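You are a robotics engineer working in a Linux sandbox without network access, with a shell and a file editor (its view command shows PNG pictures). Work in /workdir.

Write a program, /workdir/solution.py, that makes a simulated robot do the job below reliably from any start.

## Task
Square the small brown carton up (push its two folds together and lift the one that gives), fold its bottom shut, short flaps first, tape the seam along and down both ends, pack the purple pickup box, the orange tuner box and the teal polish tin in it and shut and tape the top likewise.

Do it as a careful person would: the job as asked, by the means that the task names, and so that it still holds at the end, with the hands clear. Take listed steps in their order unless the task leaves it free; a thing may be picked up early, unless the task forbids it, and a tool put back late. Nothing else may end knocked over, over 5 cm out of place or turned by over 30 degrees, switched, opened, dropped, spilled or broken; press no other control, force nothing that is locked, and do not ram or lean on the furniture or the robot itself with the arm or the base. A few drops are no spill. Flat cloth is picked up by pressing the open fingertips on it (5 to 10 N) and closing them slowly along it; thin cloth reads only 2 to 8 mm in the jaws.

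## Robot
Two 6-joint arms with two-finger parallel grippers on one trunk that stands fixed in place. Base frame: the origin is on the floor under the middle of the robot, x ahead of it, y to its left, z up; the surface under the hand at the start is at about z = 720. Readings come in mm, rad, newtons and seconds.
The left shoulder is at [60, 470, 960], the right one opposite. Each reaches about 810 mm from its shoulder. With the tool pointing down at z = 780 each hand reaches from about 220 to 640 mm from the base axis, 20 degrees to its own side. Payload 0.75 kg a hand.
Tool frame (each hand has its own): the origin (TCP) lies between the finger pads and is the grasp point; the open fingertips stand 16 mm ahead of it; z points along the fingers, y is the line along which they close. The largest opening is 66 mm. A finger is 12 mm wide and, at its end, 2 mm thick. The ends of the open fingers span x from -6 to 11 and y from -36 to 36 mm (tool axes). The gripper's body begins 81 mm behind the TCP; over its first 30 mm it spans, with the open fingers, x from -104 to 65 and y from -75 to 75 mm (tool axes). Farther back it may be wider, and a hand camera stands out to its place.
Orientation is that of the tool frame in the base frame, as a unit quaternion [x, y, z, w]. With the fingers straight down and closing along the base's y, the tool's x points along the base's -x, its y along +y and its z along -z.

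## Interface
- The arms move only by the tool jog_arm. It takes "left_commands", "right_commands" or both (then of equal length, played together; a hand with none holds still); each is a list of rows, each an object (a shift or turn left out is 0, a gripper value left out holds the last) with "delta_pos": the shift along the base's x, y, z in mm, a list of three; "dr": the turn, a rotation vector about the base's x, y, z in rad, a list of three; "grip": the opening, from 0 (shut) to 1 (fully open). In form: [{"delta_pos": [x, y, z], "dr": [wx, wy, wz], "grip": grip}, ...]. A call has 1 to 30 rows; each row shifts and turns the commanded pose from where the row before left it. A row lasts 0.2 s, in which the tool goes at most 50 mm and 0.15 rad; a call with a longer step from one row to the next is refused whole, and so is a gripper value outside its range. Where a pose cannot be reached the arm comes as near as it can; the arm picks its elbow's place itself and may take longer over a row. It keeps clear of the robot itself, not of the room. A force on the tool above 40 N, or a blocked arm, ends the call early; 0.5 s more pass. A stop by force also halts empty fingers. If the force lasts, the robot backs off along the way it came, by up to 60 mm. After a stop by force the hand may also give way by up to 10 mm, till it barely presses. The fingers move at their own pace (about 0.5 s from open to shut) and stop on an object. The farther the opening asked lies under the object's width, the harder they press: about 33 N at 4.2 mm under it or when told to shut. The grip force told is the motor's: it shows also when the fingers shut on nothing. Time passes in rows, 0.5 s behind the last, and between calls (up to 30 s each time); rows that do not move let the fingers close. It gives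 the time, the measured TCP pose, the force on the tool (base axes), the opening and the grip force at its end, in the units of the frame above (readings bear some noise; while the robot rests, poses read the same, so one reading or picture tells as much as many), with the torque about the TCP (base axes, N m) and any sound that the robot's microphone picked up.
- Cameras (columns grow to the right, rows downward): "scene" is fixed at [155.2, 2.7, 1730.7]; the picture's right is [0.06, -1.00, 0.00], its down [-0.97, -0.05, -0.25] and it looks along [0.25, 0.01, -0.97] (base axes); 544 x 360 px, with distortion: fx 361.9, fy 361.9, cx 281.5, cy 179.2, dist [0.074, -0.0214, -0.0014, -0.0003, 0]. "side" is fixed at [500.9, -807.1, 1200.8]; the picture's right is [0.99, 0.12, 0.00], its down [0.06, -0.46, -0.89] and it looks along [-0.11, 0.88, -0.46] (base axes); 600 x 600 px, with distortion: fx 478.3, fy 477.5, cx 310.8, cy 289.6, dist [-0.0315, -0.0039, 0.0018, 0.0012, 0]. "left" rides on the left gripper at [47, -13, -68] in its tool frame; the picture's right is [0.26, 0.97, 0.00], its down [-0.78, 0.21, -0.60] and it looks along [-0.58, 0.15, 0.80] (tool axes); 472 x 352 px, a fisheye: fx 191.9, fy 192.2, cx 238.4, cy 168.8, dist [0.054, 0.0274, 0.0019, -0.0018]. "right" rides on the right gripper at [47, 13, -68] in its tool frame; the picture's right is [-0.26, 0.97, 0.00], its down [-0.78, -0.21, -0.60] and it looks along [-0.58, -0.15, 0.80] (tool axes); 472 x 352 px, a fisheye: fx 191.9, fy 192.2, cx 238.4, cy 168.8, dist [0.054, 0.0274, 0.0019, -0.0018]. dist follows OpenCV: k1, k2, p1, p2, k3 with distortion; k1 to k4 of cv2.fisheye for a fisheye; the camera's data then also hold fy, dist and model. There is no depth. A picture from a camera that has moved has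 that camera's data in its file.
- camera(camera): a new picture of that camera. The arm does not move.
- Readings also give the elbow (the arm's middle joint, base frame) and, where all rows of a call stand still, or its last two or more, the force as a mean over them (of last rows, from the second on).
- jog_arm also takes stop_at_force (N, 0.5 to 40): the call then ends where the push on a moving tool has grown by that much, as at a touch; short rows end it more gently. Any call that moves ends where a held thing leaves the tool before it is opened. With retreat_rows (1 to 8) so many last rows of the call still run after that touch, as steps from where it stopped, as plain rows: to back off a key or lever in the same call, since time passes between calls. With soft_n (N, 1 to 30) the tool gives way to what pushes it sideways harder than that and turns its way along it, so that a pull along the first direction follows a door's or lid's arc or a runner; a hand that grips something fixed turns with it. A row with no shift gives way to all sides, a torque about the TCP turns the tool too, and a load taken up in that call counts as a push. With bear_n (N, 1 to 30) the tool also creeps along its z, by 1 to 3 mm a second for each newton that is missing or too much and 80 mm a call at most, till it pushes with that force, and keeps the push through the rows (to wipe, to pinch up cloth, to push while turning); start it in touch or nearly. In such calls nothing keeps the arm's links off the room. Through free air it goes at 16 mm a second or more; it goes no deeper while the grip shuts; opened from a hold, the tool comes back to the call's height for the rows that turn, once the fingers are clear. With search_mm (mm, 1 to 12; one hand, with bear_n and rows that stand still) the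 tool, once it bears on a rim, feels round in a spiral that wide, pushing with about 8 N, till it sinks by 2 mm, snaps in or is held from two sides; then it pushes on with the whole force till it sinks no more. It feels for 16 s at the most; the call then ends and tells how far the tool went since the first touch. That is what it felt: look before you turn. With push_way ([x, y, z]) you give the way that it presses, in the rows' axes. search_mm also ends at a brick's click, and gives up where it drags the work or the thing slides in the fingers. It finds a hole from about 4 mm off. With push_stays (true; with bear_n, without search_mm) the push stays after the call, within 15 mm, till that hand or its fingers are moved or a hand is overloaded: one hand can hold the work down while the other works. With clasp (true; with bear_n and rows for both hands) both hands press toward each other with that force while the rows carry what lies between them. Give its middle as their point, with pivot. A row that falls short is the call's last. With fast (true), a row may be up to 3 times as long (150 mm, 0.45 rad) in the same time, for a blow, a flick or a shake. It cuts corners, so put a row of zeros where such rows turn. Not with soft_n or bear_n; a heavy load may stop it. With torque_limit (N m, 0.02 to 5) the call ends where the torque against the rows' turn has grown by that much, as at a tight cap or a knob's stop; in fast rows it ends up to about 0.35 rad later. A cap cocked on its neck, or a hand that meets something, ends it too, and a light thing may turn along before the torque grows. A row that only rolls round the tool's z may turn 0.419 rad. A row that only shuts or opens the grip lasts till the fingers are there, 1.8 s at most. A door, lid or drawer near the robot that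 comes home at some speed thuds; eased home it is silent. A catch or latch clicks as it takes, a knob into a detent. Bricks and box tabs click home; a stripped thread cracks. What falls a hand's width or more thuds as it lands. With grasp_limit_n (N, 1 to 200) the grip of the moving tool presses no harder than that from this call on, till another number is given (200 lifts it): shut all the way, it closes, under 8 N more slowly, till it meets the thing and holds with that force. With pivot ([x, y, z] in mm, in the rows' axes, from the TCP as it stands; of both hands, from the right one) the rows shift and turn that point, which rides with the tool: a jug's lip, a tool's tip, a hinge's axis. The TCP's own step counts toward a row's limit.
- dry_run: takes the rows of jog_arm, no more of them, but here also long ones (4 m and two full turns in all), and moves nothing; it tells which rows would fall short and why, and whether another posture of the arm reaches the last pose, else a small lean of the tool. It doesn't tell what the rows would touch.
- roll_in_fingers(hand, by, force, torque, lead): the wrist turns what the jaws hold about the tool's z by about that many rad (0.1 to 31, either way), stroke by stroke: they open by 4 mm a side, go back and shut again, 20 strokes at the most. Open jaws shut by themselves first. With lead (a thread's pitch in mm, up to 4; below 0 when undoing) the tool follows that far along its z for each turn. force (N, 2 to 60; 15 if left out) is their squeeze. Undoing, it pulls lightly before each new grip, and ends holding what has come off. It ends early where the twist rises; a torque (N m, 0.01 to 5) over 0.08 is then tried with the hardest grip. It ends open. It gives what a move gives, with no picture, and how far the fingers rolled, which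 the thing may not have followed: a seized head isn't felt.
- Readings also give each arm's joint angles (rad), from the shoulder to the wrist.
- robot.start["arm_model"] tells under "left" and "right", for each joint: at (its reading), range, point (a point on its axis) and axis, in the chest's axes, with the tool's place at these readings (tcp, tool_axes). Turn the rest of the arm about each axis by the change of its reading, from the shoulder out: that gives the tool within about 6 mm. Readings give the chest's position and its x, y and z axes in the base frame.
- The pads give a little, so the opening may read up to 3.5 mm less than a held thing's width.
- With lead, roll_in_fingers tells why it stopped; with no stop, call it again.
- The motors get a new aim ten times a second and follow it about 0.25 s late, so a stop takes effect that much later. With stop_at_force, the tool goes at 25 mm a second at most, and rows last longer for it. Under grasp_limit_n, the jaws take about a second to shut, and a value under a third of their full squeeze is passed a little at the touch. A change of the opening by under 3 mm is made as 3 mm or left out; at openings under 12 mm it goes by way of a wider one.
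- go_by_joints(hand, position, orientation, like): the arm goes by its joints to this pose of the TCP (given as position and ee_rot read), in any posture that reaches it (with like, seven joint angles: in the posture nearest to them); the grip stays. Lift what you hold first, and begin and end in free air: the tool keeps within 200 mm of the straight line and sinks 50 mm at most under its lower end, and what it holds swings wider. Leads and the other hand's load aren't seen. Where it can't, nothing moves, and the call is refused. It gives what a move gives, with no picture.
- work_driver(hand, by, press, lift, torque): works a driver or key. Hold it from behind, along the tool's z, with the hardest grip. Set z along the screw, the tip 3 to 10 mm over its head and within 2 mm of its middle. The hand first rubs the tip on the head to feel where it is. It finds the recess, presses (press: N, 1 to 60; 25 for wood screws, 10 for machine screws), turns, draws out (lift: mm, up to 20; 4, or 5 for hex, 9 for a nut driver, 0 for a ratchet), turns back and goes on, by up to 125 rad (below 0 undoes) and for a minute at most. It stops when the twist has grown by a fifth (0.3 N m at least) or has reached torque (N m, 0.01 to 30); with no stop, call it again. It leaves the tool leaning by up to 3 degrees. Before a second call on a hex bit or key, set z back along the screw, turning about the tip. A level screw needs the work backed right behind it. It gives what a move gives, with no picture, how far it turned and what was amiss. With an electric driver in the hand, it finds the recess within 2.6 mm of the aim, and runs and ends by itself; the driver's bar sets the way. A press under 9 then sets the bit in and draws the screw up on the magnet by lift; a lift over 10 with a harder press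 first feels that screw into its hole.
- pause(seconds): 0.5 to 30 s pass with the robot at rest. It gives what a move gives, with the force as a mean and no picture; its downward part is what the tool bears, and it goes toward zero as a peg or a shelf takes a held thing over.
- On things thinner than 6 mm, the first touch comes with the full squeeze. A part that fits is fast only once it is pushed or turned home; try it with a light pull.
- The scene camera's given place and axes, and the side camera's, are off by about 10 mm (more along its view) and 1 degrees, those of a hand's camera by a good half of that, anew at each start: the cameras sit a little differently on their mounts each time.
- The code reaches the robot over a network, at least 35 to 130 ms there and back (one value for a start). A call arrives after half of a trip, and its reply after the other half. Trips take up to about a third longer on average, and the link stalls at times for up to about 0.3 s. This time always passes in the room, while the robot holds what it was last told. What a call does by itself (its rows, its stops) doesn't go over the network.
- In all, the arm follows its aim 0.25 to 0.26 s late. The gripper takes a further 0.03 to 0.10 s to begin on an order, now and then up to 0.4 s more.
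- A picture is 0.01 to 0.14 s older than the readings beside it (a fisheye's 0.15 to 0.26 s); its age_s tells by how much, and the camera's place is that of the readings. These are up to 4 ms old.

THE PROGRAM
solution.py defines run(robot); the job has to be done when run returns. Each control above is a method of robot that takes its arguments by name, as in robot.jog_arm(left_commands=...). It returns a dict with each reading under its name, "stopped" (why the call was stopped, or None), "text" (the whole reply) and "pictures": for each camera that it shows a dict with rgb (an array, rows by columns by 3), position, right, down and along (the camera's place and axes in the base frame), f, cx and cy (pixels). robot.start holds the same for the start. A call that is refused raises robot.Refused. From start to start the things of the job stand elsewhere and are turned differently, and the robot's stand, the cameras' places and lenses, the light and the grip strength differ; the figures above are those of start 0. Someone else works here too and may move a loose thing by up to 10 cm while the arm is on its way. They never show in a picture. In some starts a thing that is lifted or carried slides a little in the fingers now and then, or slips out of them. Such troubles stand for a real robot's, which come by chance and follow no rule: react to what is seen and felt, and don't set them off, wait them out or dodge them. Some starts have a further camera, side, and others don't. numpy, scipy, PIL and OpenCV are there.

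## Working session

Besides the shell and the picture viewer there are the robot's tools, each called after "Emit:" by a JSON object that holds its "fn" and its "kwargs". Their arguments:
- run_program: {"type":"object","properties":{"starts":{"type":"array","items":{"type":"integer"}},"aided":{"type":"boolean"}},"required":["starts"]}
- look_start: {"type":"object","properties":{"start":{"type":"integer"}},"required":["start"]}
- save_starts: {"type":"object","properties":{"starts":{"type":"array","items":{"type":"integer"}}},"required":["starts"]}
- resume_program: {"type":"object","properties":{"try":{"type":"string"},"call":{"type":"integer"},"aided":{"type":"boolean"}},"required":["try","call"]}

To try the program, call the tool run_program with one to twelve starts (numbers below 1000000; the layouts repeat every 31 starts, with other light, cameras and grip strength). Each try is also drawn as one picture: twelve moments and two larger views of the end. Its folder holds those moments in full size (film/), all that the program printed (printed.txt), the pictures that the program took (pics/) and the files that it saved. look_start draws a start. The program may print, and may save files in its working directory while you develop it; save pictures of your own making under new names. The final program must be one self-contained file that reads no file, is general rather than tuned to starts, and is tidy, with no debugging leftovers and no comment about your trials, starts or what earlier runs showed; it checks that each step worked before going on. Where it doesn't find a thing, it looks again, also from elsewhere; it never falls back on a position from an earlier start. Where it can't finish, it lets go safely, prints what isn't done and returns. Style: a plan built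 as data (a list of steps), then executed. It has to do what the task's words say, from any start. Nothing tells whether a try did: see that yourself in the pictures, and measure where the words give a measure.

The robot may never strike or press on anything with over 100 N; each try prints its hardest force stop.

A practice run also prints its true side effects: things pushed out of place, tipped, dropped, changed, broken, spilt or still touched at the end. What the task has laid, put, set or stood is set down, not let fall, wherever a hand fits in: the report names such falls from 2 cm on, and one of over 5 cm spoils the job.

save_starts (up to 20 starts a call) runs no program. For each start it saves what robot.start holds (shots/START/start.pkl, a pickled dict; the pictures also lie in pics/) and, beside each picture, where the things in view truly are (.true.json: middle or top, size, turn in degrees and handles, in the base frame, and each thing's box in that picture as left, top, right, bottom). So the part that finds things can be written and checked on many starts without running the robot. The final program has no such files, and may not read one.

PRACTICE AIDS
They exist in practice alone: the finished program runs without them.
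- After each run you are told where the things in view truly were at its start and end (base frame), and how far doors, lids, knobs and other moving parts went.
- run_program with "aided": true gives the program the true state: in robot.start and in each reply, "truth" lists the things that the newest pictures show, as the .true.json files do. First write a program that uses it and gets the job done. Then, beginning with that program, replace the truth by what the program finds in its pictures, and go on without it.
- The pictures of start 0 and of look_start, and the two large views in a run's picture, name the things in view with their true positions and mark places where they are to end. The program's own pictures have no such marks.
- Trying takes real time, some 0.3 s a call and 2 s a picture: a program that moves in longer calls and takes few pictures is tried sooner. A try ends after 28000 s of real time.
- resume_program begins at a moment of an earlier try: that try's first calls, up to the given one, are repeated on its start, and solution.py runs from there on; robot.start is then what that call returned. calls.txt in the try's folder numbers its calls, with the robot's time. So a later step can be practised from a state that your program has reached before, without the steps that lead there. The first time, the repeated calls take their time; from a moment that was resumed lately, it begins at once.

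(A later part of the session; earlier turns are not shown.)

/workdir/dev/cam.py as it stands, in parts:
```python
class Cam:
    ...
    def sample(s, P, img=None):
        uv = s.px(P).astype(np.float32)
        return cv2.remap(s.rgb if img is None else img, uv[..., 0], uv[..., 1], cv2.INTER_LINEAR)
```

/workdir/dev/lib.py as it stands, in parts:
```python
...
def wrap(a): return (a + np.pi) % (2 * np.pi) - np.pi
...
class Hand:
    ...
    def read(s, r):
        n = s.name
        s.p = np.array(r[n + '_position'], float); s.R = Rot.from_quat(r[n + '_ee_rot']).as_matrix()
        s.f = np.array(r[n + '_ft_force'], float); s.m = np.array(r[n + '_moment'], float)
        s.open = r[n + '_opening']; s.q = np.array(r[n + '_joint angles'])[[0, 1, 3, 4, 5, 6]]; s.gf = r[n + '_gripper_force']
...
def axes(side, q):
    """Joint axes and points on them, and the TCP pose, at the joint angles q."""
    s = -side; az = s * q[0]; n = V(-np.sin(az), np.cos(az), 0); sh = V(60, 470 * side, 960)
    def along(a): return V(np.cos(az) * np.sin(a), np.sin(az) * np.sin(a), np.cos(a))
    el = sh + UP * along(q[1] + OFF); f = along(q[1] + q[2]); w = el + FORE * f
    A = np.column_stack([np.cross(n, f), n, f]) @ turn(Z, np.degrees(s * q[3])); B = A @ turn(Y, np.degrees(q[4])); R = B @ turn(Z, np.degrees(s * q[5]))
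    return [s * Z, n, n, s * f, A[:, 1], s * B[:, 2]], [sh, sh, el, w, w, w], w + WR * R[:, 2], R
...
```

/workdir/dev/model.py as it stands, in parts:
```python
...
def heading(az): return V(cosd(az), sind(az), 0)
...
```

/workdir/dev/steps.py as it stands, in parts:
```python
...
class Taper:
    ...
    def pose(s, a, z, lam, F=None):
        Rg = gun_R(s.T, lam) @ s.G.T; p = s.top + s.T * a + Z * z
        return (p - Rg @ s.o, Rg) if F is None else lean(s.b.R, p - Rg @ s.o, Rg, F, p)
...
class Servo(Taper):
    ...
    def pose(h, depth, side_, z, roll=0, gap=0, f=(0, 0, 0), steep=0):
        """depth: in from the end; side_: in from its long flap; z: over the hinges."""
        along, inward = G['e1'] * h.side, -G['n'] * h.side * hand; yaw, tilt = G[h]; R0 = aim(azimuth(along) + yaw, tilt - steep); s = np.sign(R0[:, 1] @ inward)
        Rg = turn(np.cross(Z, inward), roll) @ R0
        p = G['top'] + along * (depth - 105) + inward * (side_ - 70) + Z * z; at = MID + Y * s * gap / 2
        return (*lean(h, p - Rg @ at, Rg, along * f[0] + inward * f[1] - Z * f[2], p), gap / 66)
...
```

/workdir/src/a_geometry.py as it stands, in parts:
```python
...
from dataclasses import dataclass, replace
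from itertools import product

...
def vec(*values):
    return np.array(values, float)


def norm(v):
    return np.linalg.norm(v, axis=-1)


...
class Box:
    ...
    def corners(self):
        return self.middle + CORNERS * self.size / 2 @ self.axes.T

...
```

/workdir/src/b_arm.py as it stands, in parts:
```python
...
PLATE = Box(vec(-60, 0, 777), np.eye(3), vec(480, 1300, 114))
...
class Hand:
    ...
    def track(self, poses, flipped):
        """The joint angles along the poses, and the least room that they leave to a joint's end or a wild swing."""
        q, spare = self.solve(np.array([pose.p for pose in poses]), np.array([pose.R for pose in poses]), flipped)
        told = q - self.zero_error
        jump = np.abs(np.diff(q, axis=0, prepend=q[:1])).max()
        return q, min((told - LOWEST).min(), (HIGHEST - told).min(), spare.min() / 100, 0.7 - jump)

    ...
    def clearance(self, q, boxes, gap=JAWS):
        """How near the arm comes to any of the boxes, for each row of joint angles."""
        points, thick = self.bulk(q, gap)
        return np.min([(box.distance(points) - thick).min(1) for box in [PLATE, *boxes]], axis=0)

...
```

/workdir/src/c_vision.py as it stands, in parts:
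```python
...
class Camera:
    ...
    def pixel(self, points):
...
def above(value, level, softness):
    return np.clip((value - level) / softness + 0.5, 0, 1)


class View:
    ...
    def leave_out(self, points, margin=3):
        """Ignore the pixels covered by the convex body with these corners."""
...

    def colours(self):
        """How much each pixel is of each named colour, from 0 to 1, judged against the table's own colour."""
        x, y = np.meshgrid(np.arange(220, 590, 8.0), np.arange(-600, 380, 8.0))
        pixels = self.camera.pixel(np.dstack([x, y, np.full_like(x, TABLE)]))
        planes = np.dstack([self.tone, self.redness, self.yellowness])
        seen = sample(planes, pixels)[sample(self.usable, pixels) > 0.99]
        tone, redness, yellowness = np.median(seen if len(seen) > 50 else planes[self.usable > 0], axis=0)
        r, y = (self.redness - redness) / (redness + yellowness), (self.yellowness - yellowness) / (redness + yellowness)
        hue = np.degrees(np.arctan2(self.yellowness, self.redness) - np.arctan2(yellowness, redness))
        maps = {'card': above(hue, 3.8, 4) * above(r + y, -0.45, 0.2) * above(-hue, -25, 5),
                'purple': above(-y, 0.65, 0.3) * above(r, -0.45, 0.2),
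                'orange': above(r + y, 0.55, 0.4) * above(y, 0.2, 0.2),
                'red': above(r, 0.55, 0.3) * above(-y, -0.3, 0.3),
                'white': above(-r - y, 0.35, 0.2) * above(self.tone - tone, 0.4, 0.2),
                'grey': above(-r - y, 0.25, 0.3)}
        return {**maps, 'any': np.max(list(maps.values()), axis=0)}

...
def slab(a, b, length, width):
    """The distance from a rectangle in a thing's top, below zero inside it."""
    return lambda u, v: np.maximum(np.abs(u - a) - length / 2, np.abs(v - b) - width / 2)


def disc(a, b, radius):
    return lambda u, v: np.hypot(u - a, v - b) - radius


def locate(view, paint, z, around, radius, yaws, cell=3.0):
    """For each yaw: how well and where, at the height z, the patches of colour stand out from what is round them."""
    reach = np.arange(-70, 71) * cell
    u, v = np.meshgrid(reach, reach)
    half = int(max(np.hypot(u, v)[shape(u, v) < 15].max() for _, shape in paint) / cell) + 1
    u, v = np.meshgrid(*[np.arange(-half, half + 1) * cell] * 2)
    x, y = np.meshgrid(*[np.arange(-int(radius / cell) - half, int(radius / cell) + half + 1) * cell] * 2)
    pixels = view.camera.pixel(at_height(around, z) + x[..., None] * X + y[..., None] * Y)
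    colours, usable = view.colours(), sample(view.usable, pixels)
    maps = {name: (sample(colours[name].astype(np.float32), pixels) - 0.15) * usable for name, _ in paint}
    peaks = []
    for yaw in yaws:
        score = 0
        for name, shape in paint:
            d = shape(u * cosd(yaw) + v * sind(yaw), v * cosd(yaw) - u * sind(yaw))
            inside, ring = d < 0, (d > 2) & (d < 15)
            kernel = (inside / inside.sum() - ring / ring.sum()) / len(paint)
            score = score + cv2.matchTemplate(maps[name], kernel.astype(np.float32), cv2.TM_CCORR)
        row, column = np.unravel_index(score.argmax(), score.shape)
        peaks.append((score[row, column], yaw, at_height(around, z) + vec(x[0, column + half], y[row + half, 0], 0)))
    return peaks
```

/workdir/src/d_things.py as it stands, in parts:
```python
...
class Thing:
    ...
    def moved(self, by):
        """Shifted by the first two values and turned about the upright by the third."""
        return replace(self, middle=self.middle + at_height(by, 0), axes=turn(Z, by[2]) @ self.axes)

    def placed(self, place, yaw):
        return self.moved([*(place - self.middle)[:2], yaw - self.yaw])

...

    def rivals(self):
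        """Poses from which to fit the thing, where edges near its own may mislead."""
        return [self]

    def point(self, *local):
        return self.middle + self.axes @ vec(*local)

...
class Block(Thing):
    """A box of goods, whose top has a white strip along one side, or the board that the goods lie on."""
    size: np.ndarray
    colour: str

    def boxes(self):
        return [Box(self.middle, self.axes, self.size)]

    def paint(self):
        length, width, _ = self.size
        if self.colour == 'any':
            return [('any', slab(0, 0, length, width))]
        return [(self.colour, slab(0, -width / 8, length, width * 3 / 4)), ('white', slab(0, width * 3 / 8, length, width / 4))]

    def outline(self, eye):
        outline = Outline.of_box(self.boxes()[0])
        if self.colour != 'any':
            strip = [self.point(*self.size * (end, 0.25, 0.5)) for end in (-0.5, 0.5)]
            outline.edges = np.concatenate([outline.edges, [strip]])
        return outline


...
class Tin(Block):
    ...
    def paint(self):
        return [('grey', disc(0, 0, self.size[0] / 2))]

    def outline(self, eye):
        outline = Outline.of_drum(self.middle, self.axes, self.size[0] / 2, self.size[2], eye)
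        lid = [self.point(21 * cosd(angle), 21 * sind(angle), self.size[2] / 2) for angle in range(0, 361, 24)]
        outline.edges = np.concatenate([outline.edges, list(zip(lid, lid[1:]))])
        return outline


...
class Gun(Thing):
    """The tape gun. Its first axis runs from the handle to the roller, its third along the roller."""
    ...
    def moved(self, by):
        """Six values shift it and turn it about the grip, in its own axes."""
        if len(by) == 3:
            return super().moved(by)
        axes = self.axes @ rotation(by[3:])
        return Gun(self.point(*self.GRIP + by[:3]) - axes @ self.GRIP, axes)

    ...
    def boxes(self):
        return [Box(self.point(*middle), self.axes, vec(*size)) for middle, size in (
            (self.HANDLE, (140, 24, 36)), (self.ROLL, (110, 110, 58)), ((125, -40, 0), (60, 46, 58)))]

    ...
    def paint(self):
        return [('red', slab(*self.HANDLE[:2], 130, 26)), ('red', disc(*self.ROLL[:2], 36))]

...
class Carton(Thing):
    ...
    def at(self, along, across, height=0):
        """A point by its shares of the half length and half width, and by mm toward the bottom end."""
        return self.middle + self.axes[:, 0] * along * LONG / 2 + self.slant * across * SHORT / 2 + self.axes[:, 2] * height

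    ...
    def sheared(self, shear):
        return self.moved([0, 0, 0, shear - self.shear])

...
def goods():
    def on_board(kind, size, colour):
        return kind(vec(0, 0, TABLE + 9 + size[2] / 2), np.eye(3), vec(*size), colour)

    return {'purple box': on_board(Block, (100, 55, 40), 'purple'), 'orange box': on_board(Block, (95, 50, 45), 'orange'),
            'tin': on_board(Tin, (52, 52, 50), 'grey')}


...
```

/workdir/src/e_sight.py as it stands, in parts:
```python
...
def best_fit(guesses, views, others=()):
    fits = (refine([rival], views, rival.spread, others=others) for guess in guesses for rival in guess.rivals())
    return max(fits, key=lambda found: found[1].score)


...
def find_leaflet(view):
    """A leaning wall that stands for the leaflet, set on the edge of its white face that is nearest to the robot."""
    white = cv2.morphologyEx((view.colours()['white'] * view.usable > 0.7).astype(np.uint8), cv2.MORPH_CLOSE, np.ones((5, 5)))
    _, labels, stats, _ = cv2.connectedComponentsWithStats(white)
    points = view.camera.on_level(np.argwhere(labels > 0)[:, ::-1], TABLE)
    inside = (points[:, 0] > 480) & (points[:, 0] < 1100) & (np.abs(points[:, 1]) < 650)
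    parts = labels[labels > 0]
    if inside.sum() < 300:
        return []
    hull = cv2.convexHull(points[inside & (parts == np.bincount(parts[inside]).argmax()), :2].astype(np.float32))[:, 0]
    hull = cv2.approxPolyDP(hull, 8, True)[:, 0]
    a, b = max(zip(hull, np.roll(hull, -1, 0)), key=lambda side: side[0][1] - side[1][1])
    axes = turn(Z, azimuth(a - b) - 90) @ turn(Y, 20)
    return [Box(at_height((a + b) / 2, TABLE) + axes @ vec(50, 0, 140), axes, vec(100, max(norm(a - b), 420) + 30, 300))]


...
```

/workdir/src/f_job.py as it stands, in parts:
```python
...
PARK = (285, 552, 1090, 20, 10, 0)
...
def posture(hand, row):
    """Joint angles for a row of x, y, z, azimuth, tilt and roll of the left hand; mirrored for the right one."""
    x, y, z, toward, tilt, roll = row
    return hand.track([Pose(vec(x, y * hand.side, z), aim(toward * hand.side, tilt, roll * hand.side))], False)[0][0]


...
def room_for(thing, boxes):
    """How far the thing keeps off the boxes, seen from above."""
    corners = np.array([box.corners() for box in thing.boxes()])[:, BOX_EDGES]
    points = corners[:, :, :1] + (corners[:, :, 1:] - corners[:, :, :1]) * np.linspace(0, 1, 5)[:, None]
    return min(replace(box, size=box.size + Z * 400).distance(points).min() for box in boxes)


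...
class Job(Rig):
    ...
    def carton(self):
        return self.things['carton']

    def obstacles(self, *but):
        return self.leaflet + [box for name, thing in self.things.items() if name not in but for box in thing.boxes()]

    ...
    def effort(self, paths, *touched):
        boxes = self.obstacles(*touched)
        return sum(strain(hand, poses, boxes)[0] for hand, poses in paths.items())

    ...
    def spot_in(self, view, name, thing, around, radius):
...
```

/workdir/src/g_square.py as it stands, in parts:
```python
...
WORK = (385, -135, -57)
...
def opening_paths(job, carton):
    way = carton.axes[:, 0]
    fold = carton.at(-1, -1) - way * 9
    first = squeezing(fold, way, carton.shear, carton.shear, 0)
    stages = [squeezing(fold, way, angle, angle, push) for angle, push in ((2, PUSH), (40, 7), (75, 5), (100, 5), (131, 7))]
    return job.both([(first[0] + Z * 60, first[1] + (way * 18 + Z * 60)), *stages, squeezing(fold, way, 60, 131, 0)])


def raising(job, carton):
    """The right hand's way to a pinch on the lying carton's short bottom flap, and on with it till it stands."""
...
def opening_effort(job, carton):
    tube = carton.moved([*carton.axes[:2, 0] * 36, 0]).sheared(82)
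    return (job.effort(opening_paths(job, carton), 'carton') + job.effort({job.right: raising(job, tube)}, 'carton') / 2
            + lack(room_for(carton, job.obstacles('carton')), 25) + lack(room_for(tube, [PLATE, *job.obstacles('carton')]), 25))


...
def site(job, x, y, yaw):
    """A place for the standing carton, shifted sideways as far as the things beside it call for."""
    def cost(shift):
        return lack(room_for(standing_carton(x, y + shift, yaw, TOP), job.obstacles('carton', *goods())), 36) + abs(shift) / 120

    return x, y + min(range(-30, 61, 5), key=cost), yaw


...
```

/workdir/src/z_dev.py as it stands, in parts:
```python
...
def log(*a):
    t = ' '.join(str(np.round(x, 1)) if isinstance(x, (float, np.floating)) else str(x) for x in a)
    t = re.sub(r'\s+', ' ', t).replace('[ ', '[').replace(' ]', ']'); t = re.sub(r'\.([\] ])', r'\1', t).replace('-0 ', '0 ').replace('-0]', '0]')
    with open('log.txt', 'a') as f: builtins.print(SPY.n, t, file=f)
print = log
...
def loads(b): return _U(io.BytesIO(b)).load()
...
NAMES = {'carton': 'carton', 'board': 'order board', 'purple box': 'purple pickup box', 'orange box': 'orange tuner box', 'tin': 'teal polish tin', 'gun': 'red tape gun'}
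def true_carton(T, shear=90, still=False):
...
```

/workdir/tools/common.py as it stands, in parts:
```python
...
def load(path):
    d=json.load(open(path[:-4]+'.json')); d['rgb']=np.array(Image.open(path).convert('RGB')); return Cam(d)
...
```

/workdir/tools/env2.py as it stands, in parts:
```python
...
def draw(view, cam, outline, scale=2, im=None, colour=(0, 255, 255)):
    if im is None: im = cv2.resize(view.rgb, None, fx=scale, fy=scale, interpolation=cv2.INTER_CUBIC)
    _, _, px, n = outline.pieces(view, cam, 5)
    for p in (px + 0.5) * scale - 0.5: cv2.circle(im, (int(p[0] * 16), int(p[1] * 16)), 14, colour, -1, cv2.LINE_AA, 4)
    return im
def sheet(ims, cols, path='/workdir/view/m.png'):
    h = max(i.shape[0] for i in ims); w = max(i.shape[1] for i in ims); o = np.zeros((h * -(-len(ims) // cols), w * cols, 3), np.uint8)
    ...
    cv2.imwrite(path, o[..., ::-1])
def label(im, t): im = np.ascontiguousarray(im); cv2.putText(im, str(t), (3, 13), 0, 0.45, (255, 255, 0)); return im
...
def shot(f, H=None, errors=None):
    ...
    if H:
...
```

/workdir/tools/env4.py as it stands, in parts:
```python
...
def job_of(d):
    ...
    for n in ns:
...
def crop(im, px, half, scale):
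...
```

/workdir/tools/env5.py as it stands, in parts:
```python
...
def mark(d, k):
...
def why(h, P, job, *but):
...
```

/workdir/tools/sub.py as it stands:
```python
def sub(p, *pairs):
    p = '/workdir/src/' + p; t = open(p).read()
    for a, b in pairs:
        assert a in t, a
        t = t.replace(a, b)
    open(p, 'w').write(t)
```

```bash
cd /workdir; R=$(ls -d runs/* | tail -1); grep -E "raised|tight|waited|leg|!" $R/log.txt | cut -c1-150
```

```text
354 raised R[-358 -78 -153] L30 t34 y-35 in [7 1 -5] [0 -4 -1] e[0 0 -1] f[-3 5 -2] o22 C[387 -141] d-50 [51 51]
355 tight 26 R[-358 -80 -154] L30 t34 y-36 in [7 0 -6] [0 -3 -1] e[0 0 -1] f[-3 5 -3] o22 C[387 -141] d-50 [51 51]
356 waited R[-356 -82 -154] L30 t34 y-36 in [7 1 -5] [1 -3 -1] e[1 -1 -1] f[-3 3 -4] o22 C[387 -141] d-50 [51 51]
357 leg [5 96 -163] R[-326 -107 -102] L18 t21 y-42 in [9 0 -4] [1 11 -1] e[-1 0 -3] f[0 0 -7] o22 C[387 -141] d-50 [51 51]
358 leg [10 106 -143] R[-345 -125 -40] L22 t22 y-51 in [9 -1 -4] [1 11 -1] e[-4 1 -1] f[3 -4 -6] o22 C[387 -141] d-50 [51 51]
359 leg [14 107 -121] R[-344 -142 -16] L22 t22 y-53 in [10 -3 -3] [2 11 -1] e[-3 2 -2] f[4 -5 -6] o22 C[387 -141] d-50 [51 51]
360 leg [16 105 -100] R[-335 -156 3] L20 t22 y-47 in [11 -4 -3] [1 11 -1] e[-3 2 -2] f[3 -3 -7] o22 C[387 -141] d-50 [51 51]
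361 leg [16 103 -78] R[-319 -159 20] L16 t23 y-36 in [11 -4 -1] [1 11 -1] e[-3 2 -4] f[3 -4 -7] o22 C[387 -141] d-50 [51 51]
362 leg [14 100 -56] R[-296 -150 35] L8 t23 y-19 in [12 -3 0] [0 11 -1] e[-3 3 -3] f[3 -4 -6] o22 C[387 -141] d-50 [51 51]
363 leg [9 100 -34] R[-273 -129 47] L-1 t24 y2 in [12 -2 2] [2 11 -1] e[-2 2 -4] f[5 -6 -8] o22 C[387 -141] d-50 [51 51]
364 leg [40 58 -44] R[-185 37 36] L-11 t-9 y4 in [10 -3 -1] [1 11 -1] e[1 -2 -6] f[-3 4 -2] o22 C[387 -141] d-50 [51 51]
```

```bash
cd /workdir; cat > tools/pic.py <<'EOF'
"""pic.py RUN name radius n... : crops of the pictures numbered n round the thing, with its true outline"""
exec(open('/workdir/tools/env5.py').read())
D, name, rad = sys.argv[1], sys.argv[2], float(sys.argv[3]); job = mark(D, 1); ims = []
for n in sys.argv[4:]:
    f, = _g.glob('/workdir/runs/%s/s%04d_*.pkl' % (D, int(n))); v, t = shot(f, None, job.errors)
    if name == 'carton': true = true_carton(t); true.middle = true.middle + job.shift0
    else: T = t[NAMES[name]]; true = job.things[name].placed(vec(*T['centre']) + job.shift0, T['yaw']); true.middle[2] = T['centre'][2]; print(n, T['centre'], T['yaw'], 'tilt', T['tilt'])
    r = int(rad * pickle.load(open(f, 'rb'))[0]['f'] / norm(true.middle - v.camera.place)); k = 200 / r
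    P = draw(v, v.camera, true.outline(v.camera.place), k) if not os.environ.get('PLAIN') else cv2.resize(v.rgb, None, fx=k, fy=k)
    ims.append(label(crop(P, v.camera.pixel(true.middle), 200, k), f[-12:-4]))
sheet(ims, min(4, len(ims)))
EOF
python3 tools/pic.py 080_start41 gun 200 925 926 932; awk '/== 10/{p=1} p' runs/080_start43/log.txt | cut -c1-160 | grep -vE "look carton" | head -22
```

```text
925 [453.0, -449.0, 749.0] -28.0 tilt 0
926 [453.0, -449.0, 749.0] -28.0 tilt 0
932 [453.0, -449.0, 749.0] -28.0 tilt 0
533 == 10 pack the tin t1003
537  look tin m0.53 n86 err [3 1 0]
537  spot [301 -3 0] (40, 0, 0) 0.19 0.00
542  look tin m0.64 n121 err [3 1 0]
544  look tin m0.73 n76 err [2 -1 0]
547 astride l e[-1 0 0] f[1 0 1] o66 in [0 1 17] C [-456 203] z [729.0, 779.0] tilt 0 dy-31 C[409 -195] d-53 
548 held l e[-2 0 0] f[-1 1 3] o51 in [-1 4 17] C [-460 203] z [729.0, 779.0] tilt 0 dy-32 C[409 -195] d-53 
552 low l e[-1 3 -6] f[3 -4 -3] o51 in [0 3 17] C [-225 28] z [726.0, 777.0] tilt 1 dy-32 C[409 -195] d-53 
555 down l e[1 1 5] f[-1 3 0] o51 in [-1 3 17] C [-226 30] z [722.0, 773.0] tilt 1 dy-31 C[409 -195] d-53 
556 open l e[1 -1 7] f[-2 5 1] o66 in [-3 5 21] C [-226 31] z [720.0, 770.0] tilt 0 dy-32 C[409 -195] d-53 
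562  look tin m0.51 n82 err [2 0 0]
567  look tin m0.56 n120 err [2 0 0]
569  look tin m0.51 n67 err [0 0 0]
572 astride r e[1 -1 -1] f[-2 -3 1] o66 in [3 1 25] C [-226 31] z [720.0, 770.0] tilt 0 dy-53 C[409 -195] d-53 
573 held r e[1 -1 -1] f[-1 -2 1] o50 in [3 -1 25] C [-224 32] z [720.0, 770.0] tilt 0 dy-53 C[409 -195] d-53 
574  ! stopped in row 5 (right hand): the held thing left the tool; the commanded pose is now the measured one 
574 pack the tin: stopped in row 5 (right hand): the held thing left the tool; the commanded pose is now the measured one
574 TROUBLE [('pack', 2273), ('move', 358), ('send', 353)] [(469, 'purple pickup box')]
579  l e[8 -9 7] f[1 0 0] r e[0 0 0] f[0 1 0] o0 C[409 -195 772] d-53 th88
588  look tin m0.54 n82 err [2 0 0]
593  look tin m0.56 n118 err [3 1 0]
595  look tin m0.52 n65 err [1 1 0]
```

View /workdir/view/m.png

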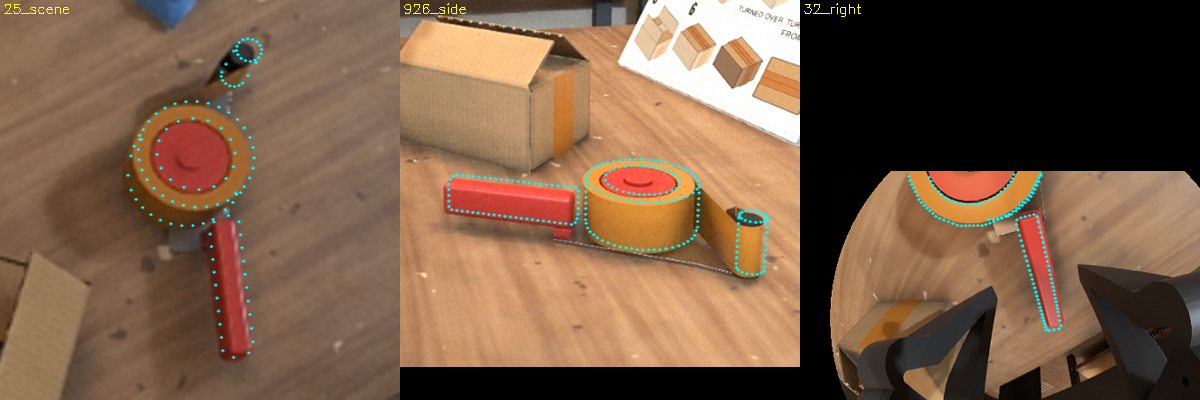

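```bash
cd /workdir; awk '/^595/{p=1} p' runs/080_start43/log.txt | cut -c1-160 | head -4; cat > /tmp/o.py <<'EOF'
exec(open('/workdir/tools/env5.py').read())
for D, places in (('080_start35', [(415, -82, -92), (419, -50, -94), (440, -100, -85)]), ('080_start37', [(497, -95, -81), (415, -91, -100), (440, -120, -85)])):
    job = mark(D, 1); job.work = site(job, *WORK); print(D, 'work', job.work, {k: t.middle[:2].round().tolist() for k, t in job.things.items()}, 'gunyaw %.0f' % job.things['gun'].yaw)
    for p in places:
        c = job.carton.placed(vec(*p[:2], 0), p[2]); tube = c.moved([*c.axes[:2, 0] * 36, 0]).sheared(82)
        print(' ', p, '%.2f' % opening_effort(job, c), *['| %s %.2f %s' % (h.name[0], job.effort({h: P}, 'carton'), why(h, P, job)) for h, P in opening_paths(job, c).items()], '| raise %.2f' % job.effort({job.right: raising(job, tube)}, 'carton'), why(job.right, raising(job, tube), job), 'room %d %d' % (room_for(c, job.obstacles('carton')), room_for(tube, [PLATE, *job.obstacles('carton')])))
EOF
python3 /tmp/o.py
```

```text
595  look tin m0.52 n65 err [1 1 0]
598 astride r e[3 0 0] f[-2 -3 1] o66 in [49 49 10] C [-244 -35] z [720.0, 770.0] tilt 0 dy-52 C[409 -195] d-53 
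599 pack the tin: the tin is not between the fingers
599 TROUBLE [('pack', 2271), ('pick', 2196), ('grasp', 1254)] [(469, 'purple pickup box'), (596, 'teal polish tin')]
080_start35 work (385, -135, -57) {'carton': [442.0, -62.0], 'board': [479.0, 228.0], 'purple box': [573.0, 234.0], 'orange box': [479.0, 227.0], 'tin': [383.0, 223.0], 'gun': [427.0, -343.0]} gunyaw 1
  (415, -82, -92) 2.70 | l 1.03 room0.35 cl0@6/14 str38 jump0.27 q5[34 44] | r 1.43 room0.48 cl-4@2/16 str37 jump0.22 q5[30 56] | raise 0.36 room0.54 cl10@2/27 str0 jump0.16 q5[-43 -35] room 18 79
  (419, -50, -94) 2.37 | l 1.24 room0.36 cl-2@6/14 str39 jump0.25 q5[36 45] | r 0.82 room0.46 cl2@2/16 str38 jump0.24 q5[28 52] | raise 0.36 room0.56 cl10@2/27 str0 jump0.14 q5[-47 -35] room 16 44
  (440, -100, -85) 4.76 | l 0.18 room0.34 cl14@13/14 str34 jump0.33 q5[29 43] | r 3.64 room0.50 cl-22@2/16 str49 jump0.17 q5[40 64] | raise 0.02 room0.48 cl29@2/27 str0 jump0.22 q5[-41 -27] room 0 80
080_start37 work (385, -135, -57) {'carton': [356.0, -54.0], 'board': [412.0, 341.0], 'purple box': [407.0, 437.0], 'orange box': [406.0, 435.0], 'tin': [416.0, 247.0], 'gun': [388.0, -370.0]} gunyaw 4
  (497, -95, -81) 1.98 | l 0.00 room0.28 cl40@5/14 str38 jump0.32 q5[30 47] | r 1.94 room0.34 cl12@2/16 str68 jump0.15 q5[51 70] | raise 0.02 room0.43 cl43@4/27 str0 jump0.27 q5[-41 -19] room 21 28
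  (415, -91, -100) 2.00 | l 0.01 room0.26 cl29@5/14 str49 jump0.21 q5[43 52] | r 1.54 room0.44 cl-5@2/16 str30 jump0.26 q5[-51 -23] | raise 0.90 room0.56 cl1@3/27 str0 jump0.14 q5[-50 -35] room 23 69
  (440, -120, -85) 3.73 | l 0.00 room0.32 cl57@6/14 str35 jump0.34 q5[29 44] | r 3.08 room0.52 cl-18@2/16 str48 jump0.17 q5[40 65] | raise 0.02 room0.46 cl29@2/27 str0 jump0.24 q5[-41 -26] room 5 77
```

```bash
cd /workdir; cat > tools/marks.py <<'EOF'
exec(open('/workdir/tools/env5.py').read())
def latest(step=1):
    out = {}
    for D in sorted(_g.glob('/workdir/runs/*/marks.pkl')):
        d = D.split('/')[-2]
        if int(d[:3]) < 66 or not _g.glob('/workdir/runs/%s/s001*' % d): continue
        try: out[int(d.split('start')[1]) % 31] = (d, mark(d, step))
        except Exception as e: pass
    return dict(sorted(out.items()))
EOF
cat > /tmp/m.py <<'EOF'
exec(open('/workdir/tools/marks.py').read())
L = latest(); print(list(L), 'missing', [k for k in range(31) if k not in L])
G = {}
for f in sorted(_g.glob('/workdir/runs/*/s00[34]*.pkl')):
    s = int(f.split('start')[1].split('/')[0]) % 31
    if s in G: continue
    try: t = pickle.load(open(f, 'rb'))[1]
    except Exception: continue
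    if 'red tape gun' in t: G[s] = (t['red tape gun']['centre'][:2], t['red tape gun']['yaw'], {k: v['centre'][:2] for k, v in t.items() if 'centre' in v and not k.startswith(('carton', 'red tape', 'order', 'purple', 'orange', 'teal'))})
for s in sorted(G): print(s, *G[s])
pickle.dump(G, open('/workdir/tools/guns.pkl', 'wb'))
EOF
python3 /tmp/m.py | sed 's/\.0//g' | cut -c1-170
```

```text
[0, 1, 2, 3, 4, 5, 6, 7, 9, 10, 12, 13, 17, 21, 22, 30] missing [8, 11, 14, 15, 16, 18, 19, 20, 23, 24, 25, 26, 27, 28, 29]
0 [378, -535] -15 {}
1 [433, -490] 9 {}
2 [489, -509] -5 {}
3 [358, -559] 21 {}
4 [432, -343] 1 {}
5 [376, -459] -19 {}
6 [383, -377] 3 {}
7 [389, -405] -6 {}
8 [376, -533] -17 {'blue flannel': [680, -601]}
9 [359, -492] -5 {}
10 [433, -453] -25 {}
12 [353, -460] -18 {}
13 [392, -544] -5 {}
17 [375, -549] 20 {}
21 [505, -500] -16 {}
22 [464, -469] 20 {}
24 [388, -476] -7 {}
25 [446, -543] -12 {}
27 [472, -511] 15 {}
30 [367, -477] 2 {}
```

```bash
cd /workdir; cat > /tmp/p.py <<'EOF'
exec(open('/workdir/tools/env5.py').read())
G = pickle.load(open('/workdir/tools/guns.pkl', 'rb')); job = mark('080_start44', 5); f = '/workdir/runs/080_start44/s0278_right.pkl'
v, t = shot(f); h0 = loads(pickle.load(open(f, 'rb'))[2])[1]; print('gap', h0.gap)
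for row in (PARK, (300, 480, 1000, 0, -20, 0), (330, 470, 980, 0, -25, 0), (330, 400, 980, 0, -10, 0), (300, 470, 960, 0, -10, 0)):
    q = posture(job.right, row); P = job.right.pose(q); o = []
    for s, (c, yaw, _) in G.items():
        g = job.things['gun'].placed(vec(*c, 0), yaw); pts = np.array([g.point(*Gun.HANDLE + (d, 0, 15)) for d in range(-54, 55, 12)] + [g.point(*Gun.ROLL + heading(a) * 36 + Z * 24) for a in range(0, 360, 36)])
        u = sample(v.usable, v.camera.pixel(h0.at.p + (pts - P.p) @ P.R @ h0.at.R.T)); o.append('%d/%d' % (u[:10].sum(), u[10:].sum()))
    print(row, 'cl%d room%.2f' % (job.right.clearance(q[None], [])[0], job.right.track([P], False)[1]), *o)
job = mark('080_start37', 1); fs = sorted(_g.glob('/workdir/runs/080_start37/s*_scene.pkl'))
v, t = shot(fs[0]); job.things = {k: job.things[k] for k in ('carton', 'board')}
for n, th in goods().items():
    ok = job.spot_in(v, n, th, vec(420, 200, 0), 330); print(n, ok, job.things[n].middle.round() if ok else '', t[NAMES[n]]['centre'])
px = v.camera.pixel(vec(406, 337, 760)); C = v.colours()
sheet([crop(cv2.resize(im, None, fx=3, fy=3), px, 170, 3) for im in (v.rgb, *(np.dstack([(m * 255).astype(np.uint8)] * 3) for m in (C['orange'], C['purple'], v.usable)))], 4)
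EOF
python3 /tmp/p.py
```

```text
gap 52.0
(285, 552, 1090, 20, 10, 0) cl254 room0.60 10/10 10/10 10/10 5/10 10/10 10/3 9/10 10/6 10/10 9/10 6/10 6/10 10/7 10/2 8/10 10/10 8/10 5/10 10/10 10/10
(300, 480, 1000, 0, -20, 0) cl187 room0.46 10/10 10/10 10/10 10/9 4/10 10/10 10/10 10/10 6/10 10/10 10/9 4/3 10/10 10/10 10/10 10/8 2/0 5/0 5/10 10/10
(330, 470, 980, 0, -25, 0) cl191 room0.44 10/8 10/8 10/10 10/10 5/10 10/10 10/10 7/10 7/8 10/10 10/10 5/3 10/10 10/10 10/10 10/9 2/0 5/0 8/10 7/9
(330, 400, 980, 0, -10, 0) cl191 room0.67 10/0 10/0 6/8 10/7 10/0 1/7 10/7 3/8 10/2 10/7 10/8 10/10 5/2 4/8 10/6 3/10 10/4 10/6 10/10 10/0
(300, 470, 960, 0, -10, 0) cl155 room0.70 10/8 10/8 10/10 10/10 7/8 10/10 10/10 6/10 9/6 10/10 10/10 7/3 10/10 10/10 10/10 10/9 4/0 7/0 10/10 7/8
purple box True [401. 434. 749.] [401.0, 432.0, 749.0]
orange box False  [406.0, 337.0, 751.0]
tin True [409. 245. 754.] [411.0, 242.0, 754.0]
```

View /workdir/view/m.png

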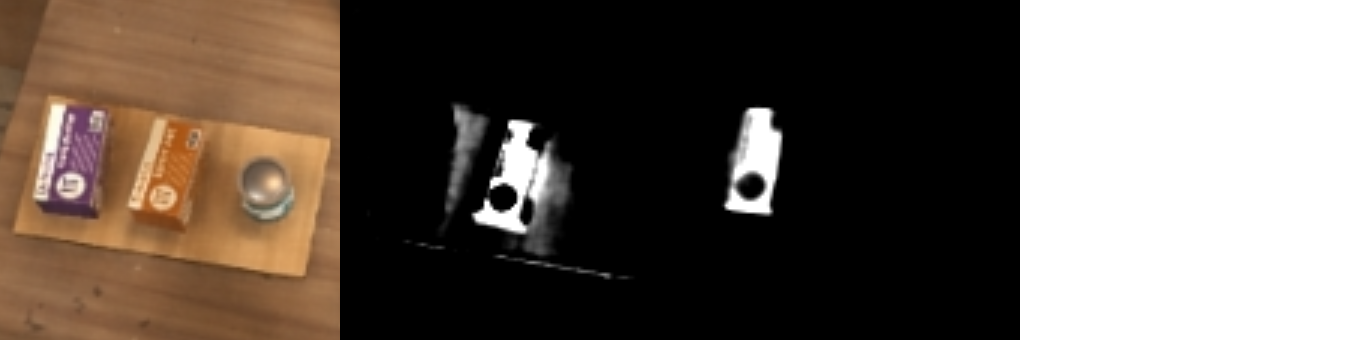

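```bash
cd /workdir; cat > /tmp/e2.py <<'EOF'
exec(open('/workdir/tools/sub.py').read())
sub('d_things.py',
("""    def rivals(self):
        \"\"\"Poses from which""", """    def rivals(self, views):
        \"\"\"Poses from which"""),
("""    def rivals(self):
        return [self.moved([x, y, 0])""", """    def rivals(self, views):
        return [self.moved([x, y, 0])"""),
("""    def rivals(self):
        turned = [self.moved([0, 0, angle]) for angle in (0, 5, -5, 10, -10)]
        return [gun.moved([*(self.point(*self.ROLL) - gun.point(*self.ROLL))[:2], 0]) for gun in turned]
""", """    def swivelled(self, angle):
        turned = self.moved([0, 0, angle])
        return turned.moved([*(self.point(*self.ROLL) - turned.point(*self.ROLL))[:2], 0])

    def red_handle(self, views):
        \"\"\"How many of a dozen points on the handle show red in the views, less those that show another colour.\"\"\"
        points = np.array([self.point(*self.HANDLE + (along, 0, 10)) for along in range(-55, 56, 10)])
        pixels = [view.camera.pixel(points) for view in views]
        return sum((sample(view.colours['red'], at) * 2 - 1) @ sample(view.usable, at) for view, at in zip(views, pixels))

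    def rivals(self, views):
        best = max(sorted(range(-180, 180, 2), key=abs), key=lambda angle: self.swivelled(angle).red_handle(views))
        return [self.swivelled(best + angle) for angle in (0, 4, -4)]
"""))
sub('c_vision.py',
("    def colours(self):", "    @cached_property\n    def colours(self):"),
("        return {**maps, 'any': np.max(list(maps.values()), axis=0)}", "        maps['any'] = np.max(list(maps.values()), axis=0)\n        return {name: share.astype(np.float32) for name, share in maps.items()}"),
("""    colours, usable = view.colours(), sample(view.usable, pixels)
    maps = {name: (sample(colours[name].astype(np.float32), pixels) - 0.15) * usable for name, _ in paint}""",
"""    maps = {name: (sample(view.colours[name], pixels) - 0.15) * sample(view.usable, pixels) for name, _ in paint}"""))
sub('e_sight.py',
("guess.rivals())", "guess.rivals(views))"),
("view.colours()['white']", "view.colours['white']"))
EOF
python3 /tmp/e2.py; head -24 src/a_geometry.py; grep -n "colours()" src/*.py; sed -i 's/^from itertools import/from functools import cached_property\nfrom itertools import/' src/a_geometry.py
cat > /tmp/s.py <<'EOF'
exec(open('/workdir/tools/env5.py').read())
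seen = set(); R = {n: [] for n in goods()}
for f in sorted(_g.glob('/workdir/runs/*/s000*_scene.pkl'), reverse=True):
    s = int(f.split('start')[1].split('/')[0])
    if s in seen: continue
    try: v, t = shot(f)
    except Exception as e: continue
    seen.add(s)
    for n, th in goods().items():
        if NAMES[n] not in t: continue
        T = vec(*t[NAMES[n]]['centre']); top = th.middle[2] + th.size[2] / 2 * (n != 'tin'); yaws = [0] if n == 'tin' else range(0, 360, 6)
        sc, yaw, p = max(locate(v, th.paint(), top, vec(420, 200, 0), 330, yaws, 2.5), key=lambda k: k[0]); (g,), r = best_fit([th.placed(p, yaw)], [v])
        u = v.usable.copy(); v.leave_out(th.placed(p, yaw).boxes()[0].corners(), 4); s2 = max(k[0] for k in locate(v, th.paint(), top, vec(420, 200, 0), 330, yaws[::3], 2.5)); v.usable = u
        R[n].append((round(float(sc), 2), round(float(r.match), 2), round(float(s2), 2), int(norm((g.middle - T)[:2])), s))
for n, r in R.items(): print(n, len(r), 'lowest score', sorted(r)[:5], 'lowest match', sorted(x[1] for x in r)[:4], 'false', sorted(x[2] for x in r)[-5:], 'far', [x for x in r if x[3] > 30])
EOF
timeout 570 python3 /tmp/s.py
```

```text
import re
from copy import copy
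from dataclasses import dataclass, replace
from itertools import product

import cv2
import numpy as np
from scipy.spatial.transform import Rotation

# ---------------------------------------------------------------------------------------------------------------------
# Geometry. Lengths are in mm, forces in N, and angles in degrees except those of joints.
# ---------------------------------------------------------------------------------------------------------------------
X, Y, Z = np.eye(3)
TABLE = 720.0


def vec(*values):
    return np.array(values, float)


def norm(v):
    return np.linalg.norm(v, axis=-1)


purple box 26 lowest score [(0.47, 0.79, 0.35, 16, 36), (0.47, 0.81, 0.33, 15, 12), (0.48, 0.79, 0.35, 24, 0), (0.49, 0.76, 0.35, 33, 32), (0.55, 0.69, 0.3, 21, 5)] lowest match [0.62, 0.65, 0.66, 0.68] false [0.35, 0.36, 0.37, 0.37, 0.37] far [(0.73, 0.77, 0.37, 37, 40), (0.49, 0.76, 0.35, 33, 32), (0.76, 0.73, 0.35, 38, 17)]
orange box 26 lowest score [(0.35, 0.62, 0.33, 134, 37), (0.4, 0.65, 0.36, 124, 32), (0.4, 0.77, 0.31, 19, 5), (0.43, 0.8, 0.35, 14, 36), (0.46, 0.73, 0.36, 17, 12)] lowest match [0.52, 0.53, 0.62, 0.65] false [0.39, 0.39, 0.4, 0.4, 0.4] far [(0.35, 0.62, 0.33, 134, 37), (0.68, 0.52, 0.33, 73, 40), (0.4, 0.65, 0.36, 124, 32), (0.56, 0.69, 0.37, 39, 17)]
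tin 26 lowest score [(0.6, 0.45, 0.64, 196, 33), (0.61, 0.47, 0.67, 189, 36), (0.65, 0.5, 0.6, 11, 44), (0.69, 0.63, 0.5, 24, 48), (0.69, 0.64, 0.61, 12, 25)] lowest match [0.44, 0.45, 0.46, 0.47] false [0.61, 0.62, 0.62, 0.64, 0.67] far [(0.6, 0.45, 0.64, 196, 33), (0.71, 0.56, 0.47, 37, 40), (0.61, 0.47, 0.67, 189, 36), (0.89, 0.64, 0.62, 39, 32), (0.74, 0.54, 0.53, 40, 17)]
```

```bash
cd /workdir; cat > /tmp/e3.py <<'EOF'
exec(open('/workdir/tools/sub.py').read())
sub('c_vision.py',
("        for name, shape in paint:\n            d = shape(", "        for (name, shape), weight in zip(paint, (0.8, 0.2) if len(paint) > 1 else [1]):\n            d = shape("),
("ring / ring.sum()) / len(paint)", "ring / ring.sum()) * weight"),
("the patches of colour stand out from what is round them.", "a main and a lesser patch of colour stand out from their rims."))
sub('d_things.py',
("return [('red', slab(*self.HANDLE[:2], 130, 26)), ('red', disc(*self.ROLL[:2], 36))]", "return [('red', disc(*self.ROLL[:2], 36)), ('red', slab(*self.HANDLE[:2], 130, 26))]"))
EOF
python3 /tmp/e3.py; sed -i "s/        T = vec(\*t\[NAMES\[n\]\]\['centre'\]);/        if n == 'tin':\n            for k in ('purple box', 'orange box'):\n                if k in F: v.leave_out(F[k].boxes()[0].corners(), 1)\n            for b in find_leaflet(v): v.leave_out(b.corners(), 0)\n        T = vec(*t[NAMES[n]]['centre']);/; s/    seen.add(s)/    seen.add(s); F = {}/; s/        u = v.usable.copy();/        F[n] = g; u = v.usable.copy();/" /tmp/s.py; timeout 570 python3 /tmp/s.py
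```

```text
purple box 26 lowest score [(0.26, 0.82, 0.13, 15, 12), (0.34, 0.77, 0.14, 33, 32), (0.47, 0.67, 0.12, 20, 53), (0.47, 0.79, 0.14, 16, 36), (0.5, 0.79, 0.14, 24, 0)] lowest match [0.52, 0.55, 0.58, 0.62] false [0.14, 0.14, 0.14, 0.15, 0.15] far [(0.69, 0.52, 0.14, 36, 40), (0.34, 0.77, 0.14, 33, 32), (0.76, 0.73, 0.14, 38, 17)]
orange box 26 lowest score [(0.25, 0.34, 0.16, 84, 32), (0.39, 0.69, 0.17, 15, 35), (0.41, 0.33, 0.16, 12, 37), (0.41, 0.75, 0.14, 6, 34), (0.44, 0.5, 0.16, 27, 53)] lowest match [0.33, 0.34, 0.49, 0.5] false [0.17, 0.2, 0.22, 0.33, 0.38] far [(0.58, 0.49, 0.38, 73, 40), (0.25, 0.34, 0.16, 84, 32), (0.5, 0.64, 0.22, 39, 17), (0.49, 0.59, 0.14, 42, 12)]
tin 26 lowest score [(0.6, 0.67, 0.44, 14, 36), (0.6, 0.74, 0.42, 11, 33), (0.65, 0.5, 0.53, 11, 44), (0.69, 0.63, 0.45, 24, 48), (0.69, 0.64, 0.41, 12, 25)] lowest match [0.44, 0.47, 0.49, 0.5] false [0.52, 0.52, 0.53, 0.57, 0.58] far [(0.71, 0.56, 0.34, 37, 40), (0.89, 0.64, 0.58, 39, 32), (0.74, 0.54, 0.44, 40, 17)]
```

```bash
cd /workdir; cat > /tmp/v.py <<'EOF'
exec(open('/workdir/tools/env5.py').read())
ims = []
for s in (32, 40, 12, 37):
    f = sorted(_g.glob('/workdir/runs/*_start%d/s000*_scene.pkl' % s))[-1]; v, t = shot(f); th = goods()['orange box']; T = vec(*t[NAMES['orange box']]['centre'])
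    sc, yaw, p = max(locate(v, th.paint(), 774, vec(420, 200, 0), 330, range(0, 360, 6), 2.5), key=lambda k: k[0]); g0 = th.placed(p, yaw); (g,), r = best_fit([g0], [v]); px = v.camera.pixel(p)
    im = draw(v, v.camera, g.outline(v.camera.place), 3); print(s, T, t[NAMES['orange box']]['yaw'], p.round(), yaw, g.middle.round(), round(g.yaw))
    ims.append(np.vstack([crop(im, px, 130, 3), crop(cv2.resize(np.dstack([v.colours['orange'], v.colours['white'], v.colours['purple']]) * 255, None, fx=3, fy=3).astype(np.uint8), px, 130, 3)]))
sheet(ims, 4)
EOF
python3 /tmp/v.py; sed -n '/^class View/,/def leave_out/p' src/c_vision.py | head -24
```

```text
32 [309. 206. 751.] 177.0 [380. 168. 774.] 90 [382. 163. 752.] 91
40 [482. 185. 751.] -178.0 [495. 112. 774.] 0 [499. 114. 752.] 2
12 [316. 194. 751.] -176.0 [282. 185. 774.] 186 [276. 182. 752.] -174
37 [406. 337. 751.] -1.0 [405. 322. 774.] 48 [404. 324. 752.] 47
class View:
    """A picture with its camera, and which of its pixels are not taken up by the robot."""

    def __init__(self, picture):
        self.given = self.camera = Camera.of(picture)
        self.rgb, self.hand, self.told = picture['rgb'], None, None
        red, green, blue = np.log(cv2.GaussianBlur(self.rgb.astype(np.float32), (0, 0), 0.7) + 6).transpose(2, 0, 1)
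        self.tone, self.redness, self.yellowness = (red + green + blue) / 3, red - green, green - blue
        self.marks = np.dstack([self.tone, 2.0 * self.yellowness - 2.4 * self.redness, 0.5 * (red - blue)])
        self.usable = np.zeros(self.tone.shape, np.float32)
        self.usable[3:-3, 3:-3] = 1
        if self.camera.fisheye:
            rows, columns = np.indices(self.tone.shape)
            self.usable *= np.hypot(columns - self.camera.centre[0], rows - self.camera.centre[1]) < 226

    def leave_out(self, points, margin=3):
```

View /workdir/view/m.png

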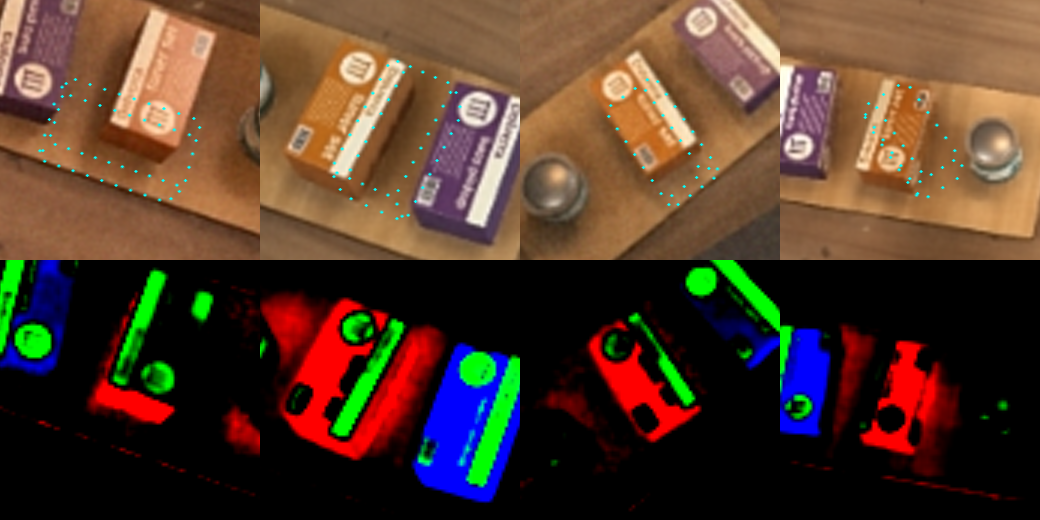

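```bash
cd /workdir; cat > /tmp/v.py <<'EOF'
exec(open('/workdir/tools/marks.py').read())
ims = []
for n in ('purple box', 'orange box'):
    for d in ('080_start33', '080_start35', '080_start41', '080_start43', '080_start44'):
        job = mark(d, 1); f = sorted(_g.glob('/workdir/runs/%s/s*_scene.pkl' % d))[1]; v, t = shot(f, None, job.errors); b = job.things[n]; b = b.placed(b.middle, b.yaw + 180 * (abs(wrap(b.yaw - t[NAMES[n]]['yaw'])) > 90))
        u, w = np.meshgrid(np.arange(-60, 60, 0.5), np.arange(40, -40, -0.5)); P = b.middle + u[..., None] * b.axes[:, 0] + w[..., None] * b.axes[:, 1] + Z * b.size[2] / 2
        im = sample(v.rgb, v.camera.pixel(P)).copy(); im[::20, ::20] = (0, 255, 0); ims.append(im)
sheet(ims, 5)
EOF
python3 /tmp/v.py
```

```text
(no output)
```

View /workdir/view/m.png

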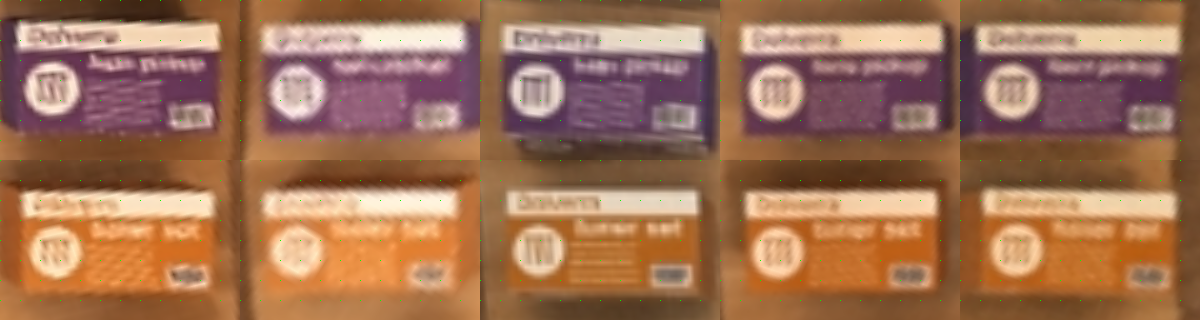

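```bash
cd /workdir; cat > /tmp/e3.py <<'EOF'
exec(open('/workdir/tools/sub.py').read())
sub('c_vision.py',
("        for (name, shape), weight in zip(paint, (0.8, 0.2) if len(paint) > 1 else [1]):\n            d = shape(", "        for name, shape in paint:\n            d = shape("),
("ring / ring.sum()) * weight", "ring / ring.sum()) / len(paint)"),
("a main and a lesser patch of colour stand out from their rims.", "the patches of colour stand out from what is round them."),
("        maps['any'] = np.max(list(maps.values()), axis=0)\n", """        maps['any'] = np.max(list(maps.values()), axis=0)
        weakest = np.log(self.rgb.min(2) + 6.0)
        maps['pale'] = above(weakest - cv2.GaussianBlur(weakest, (0, 0), 7), 0.15, 0.2)
"""))
sub('d_things.py',
("whose top has a white strip along one side, or", "whose top has a pale strip and a round logo, or"),
("""        return [(self.colour, slab(0, -width / 8, length, width * 3 / 4)), ('white', slab(0, width * 3 / 8, length, width / 4))]
""", """        strip, logo = slab(0, width * 3 / 8, length, width / 4), disc(-length / 3, -width / 10, width / 4)
        return [(self.colour, lambda u, v: np.maximum(slab(0, 0, length, width)(u, v), -np.minimum(strip(u, v), logo(u, v)))),
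                ('pale', lambda u, v: np.minimum(strip(u, v), logo(u, v)))]
"""))
EOF
python3 /tmp/e3.py; sed -i "s/        if n == 'tin':/        if n != 'purple box':/; s/norm((g.middle - T)\[:2\])/norm((g.middle - T - (F['purple box'].middle - vec(*t[NAMES['purple box']]['centre'])) * (n != 'purple box'))[:2])/; s/x\[3\] > 30/x[3] > (45 if n[0] == 'p' else 12)/" /tmp/s.py; timeout 570 python3 /tmp/s.py
```

```text
purple box 26 lowest score [(0.47, 0.81, 0.38, 15, 12), (0.51, 0.78, 0.4, 33, 32), (0.63, 0.68, 0.39, 20, 53), (0.66, 0.79, 0.34, 16, 36), (0.67, 0.7, 0.32, 21, 5)] lowest match [0.62, 0.65, 0.66, 0.68] false [0.41, 0.41, 0.42, 0.42, 0.42] far []
orange box 26 lowest score [(0.33, 0.33, 0.33, 64, 32), (0.54, 0.71, 0.29, 2, 35), (0.59, 0.76, 0.29, 0, 40), (0.6, 0.75, 0.23, 1, 34), (0.61, 0.82, 0.28, 1, 1)] lowest match [0.33, 0.65, 0.65, 0.66] false [0.29, 0.3, 0.31, 0.32, 0.33] far [(0.33, 0.33, 0.33, 64, 32)]
tin 26 lowest score [(0.6, 0.67, 0.44, 2, 36), (0.6, 0.74, 0.42, 2, 33), (0.65, 0.5, 0.53, 3, 44), (0.69, 0.63, 0.45, 3, 48), (0.69, 0.64, 0.41, 1, 25)] lowest match [0.44, 0.47, 0.49, 0.5] false [0.52, 0.52, 0.53, 0.57, 0.58] far []
```

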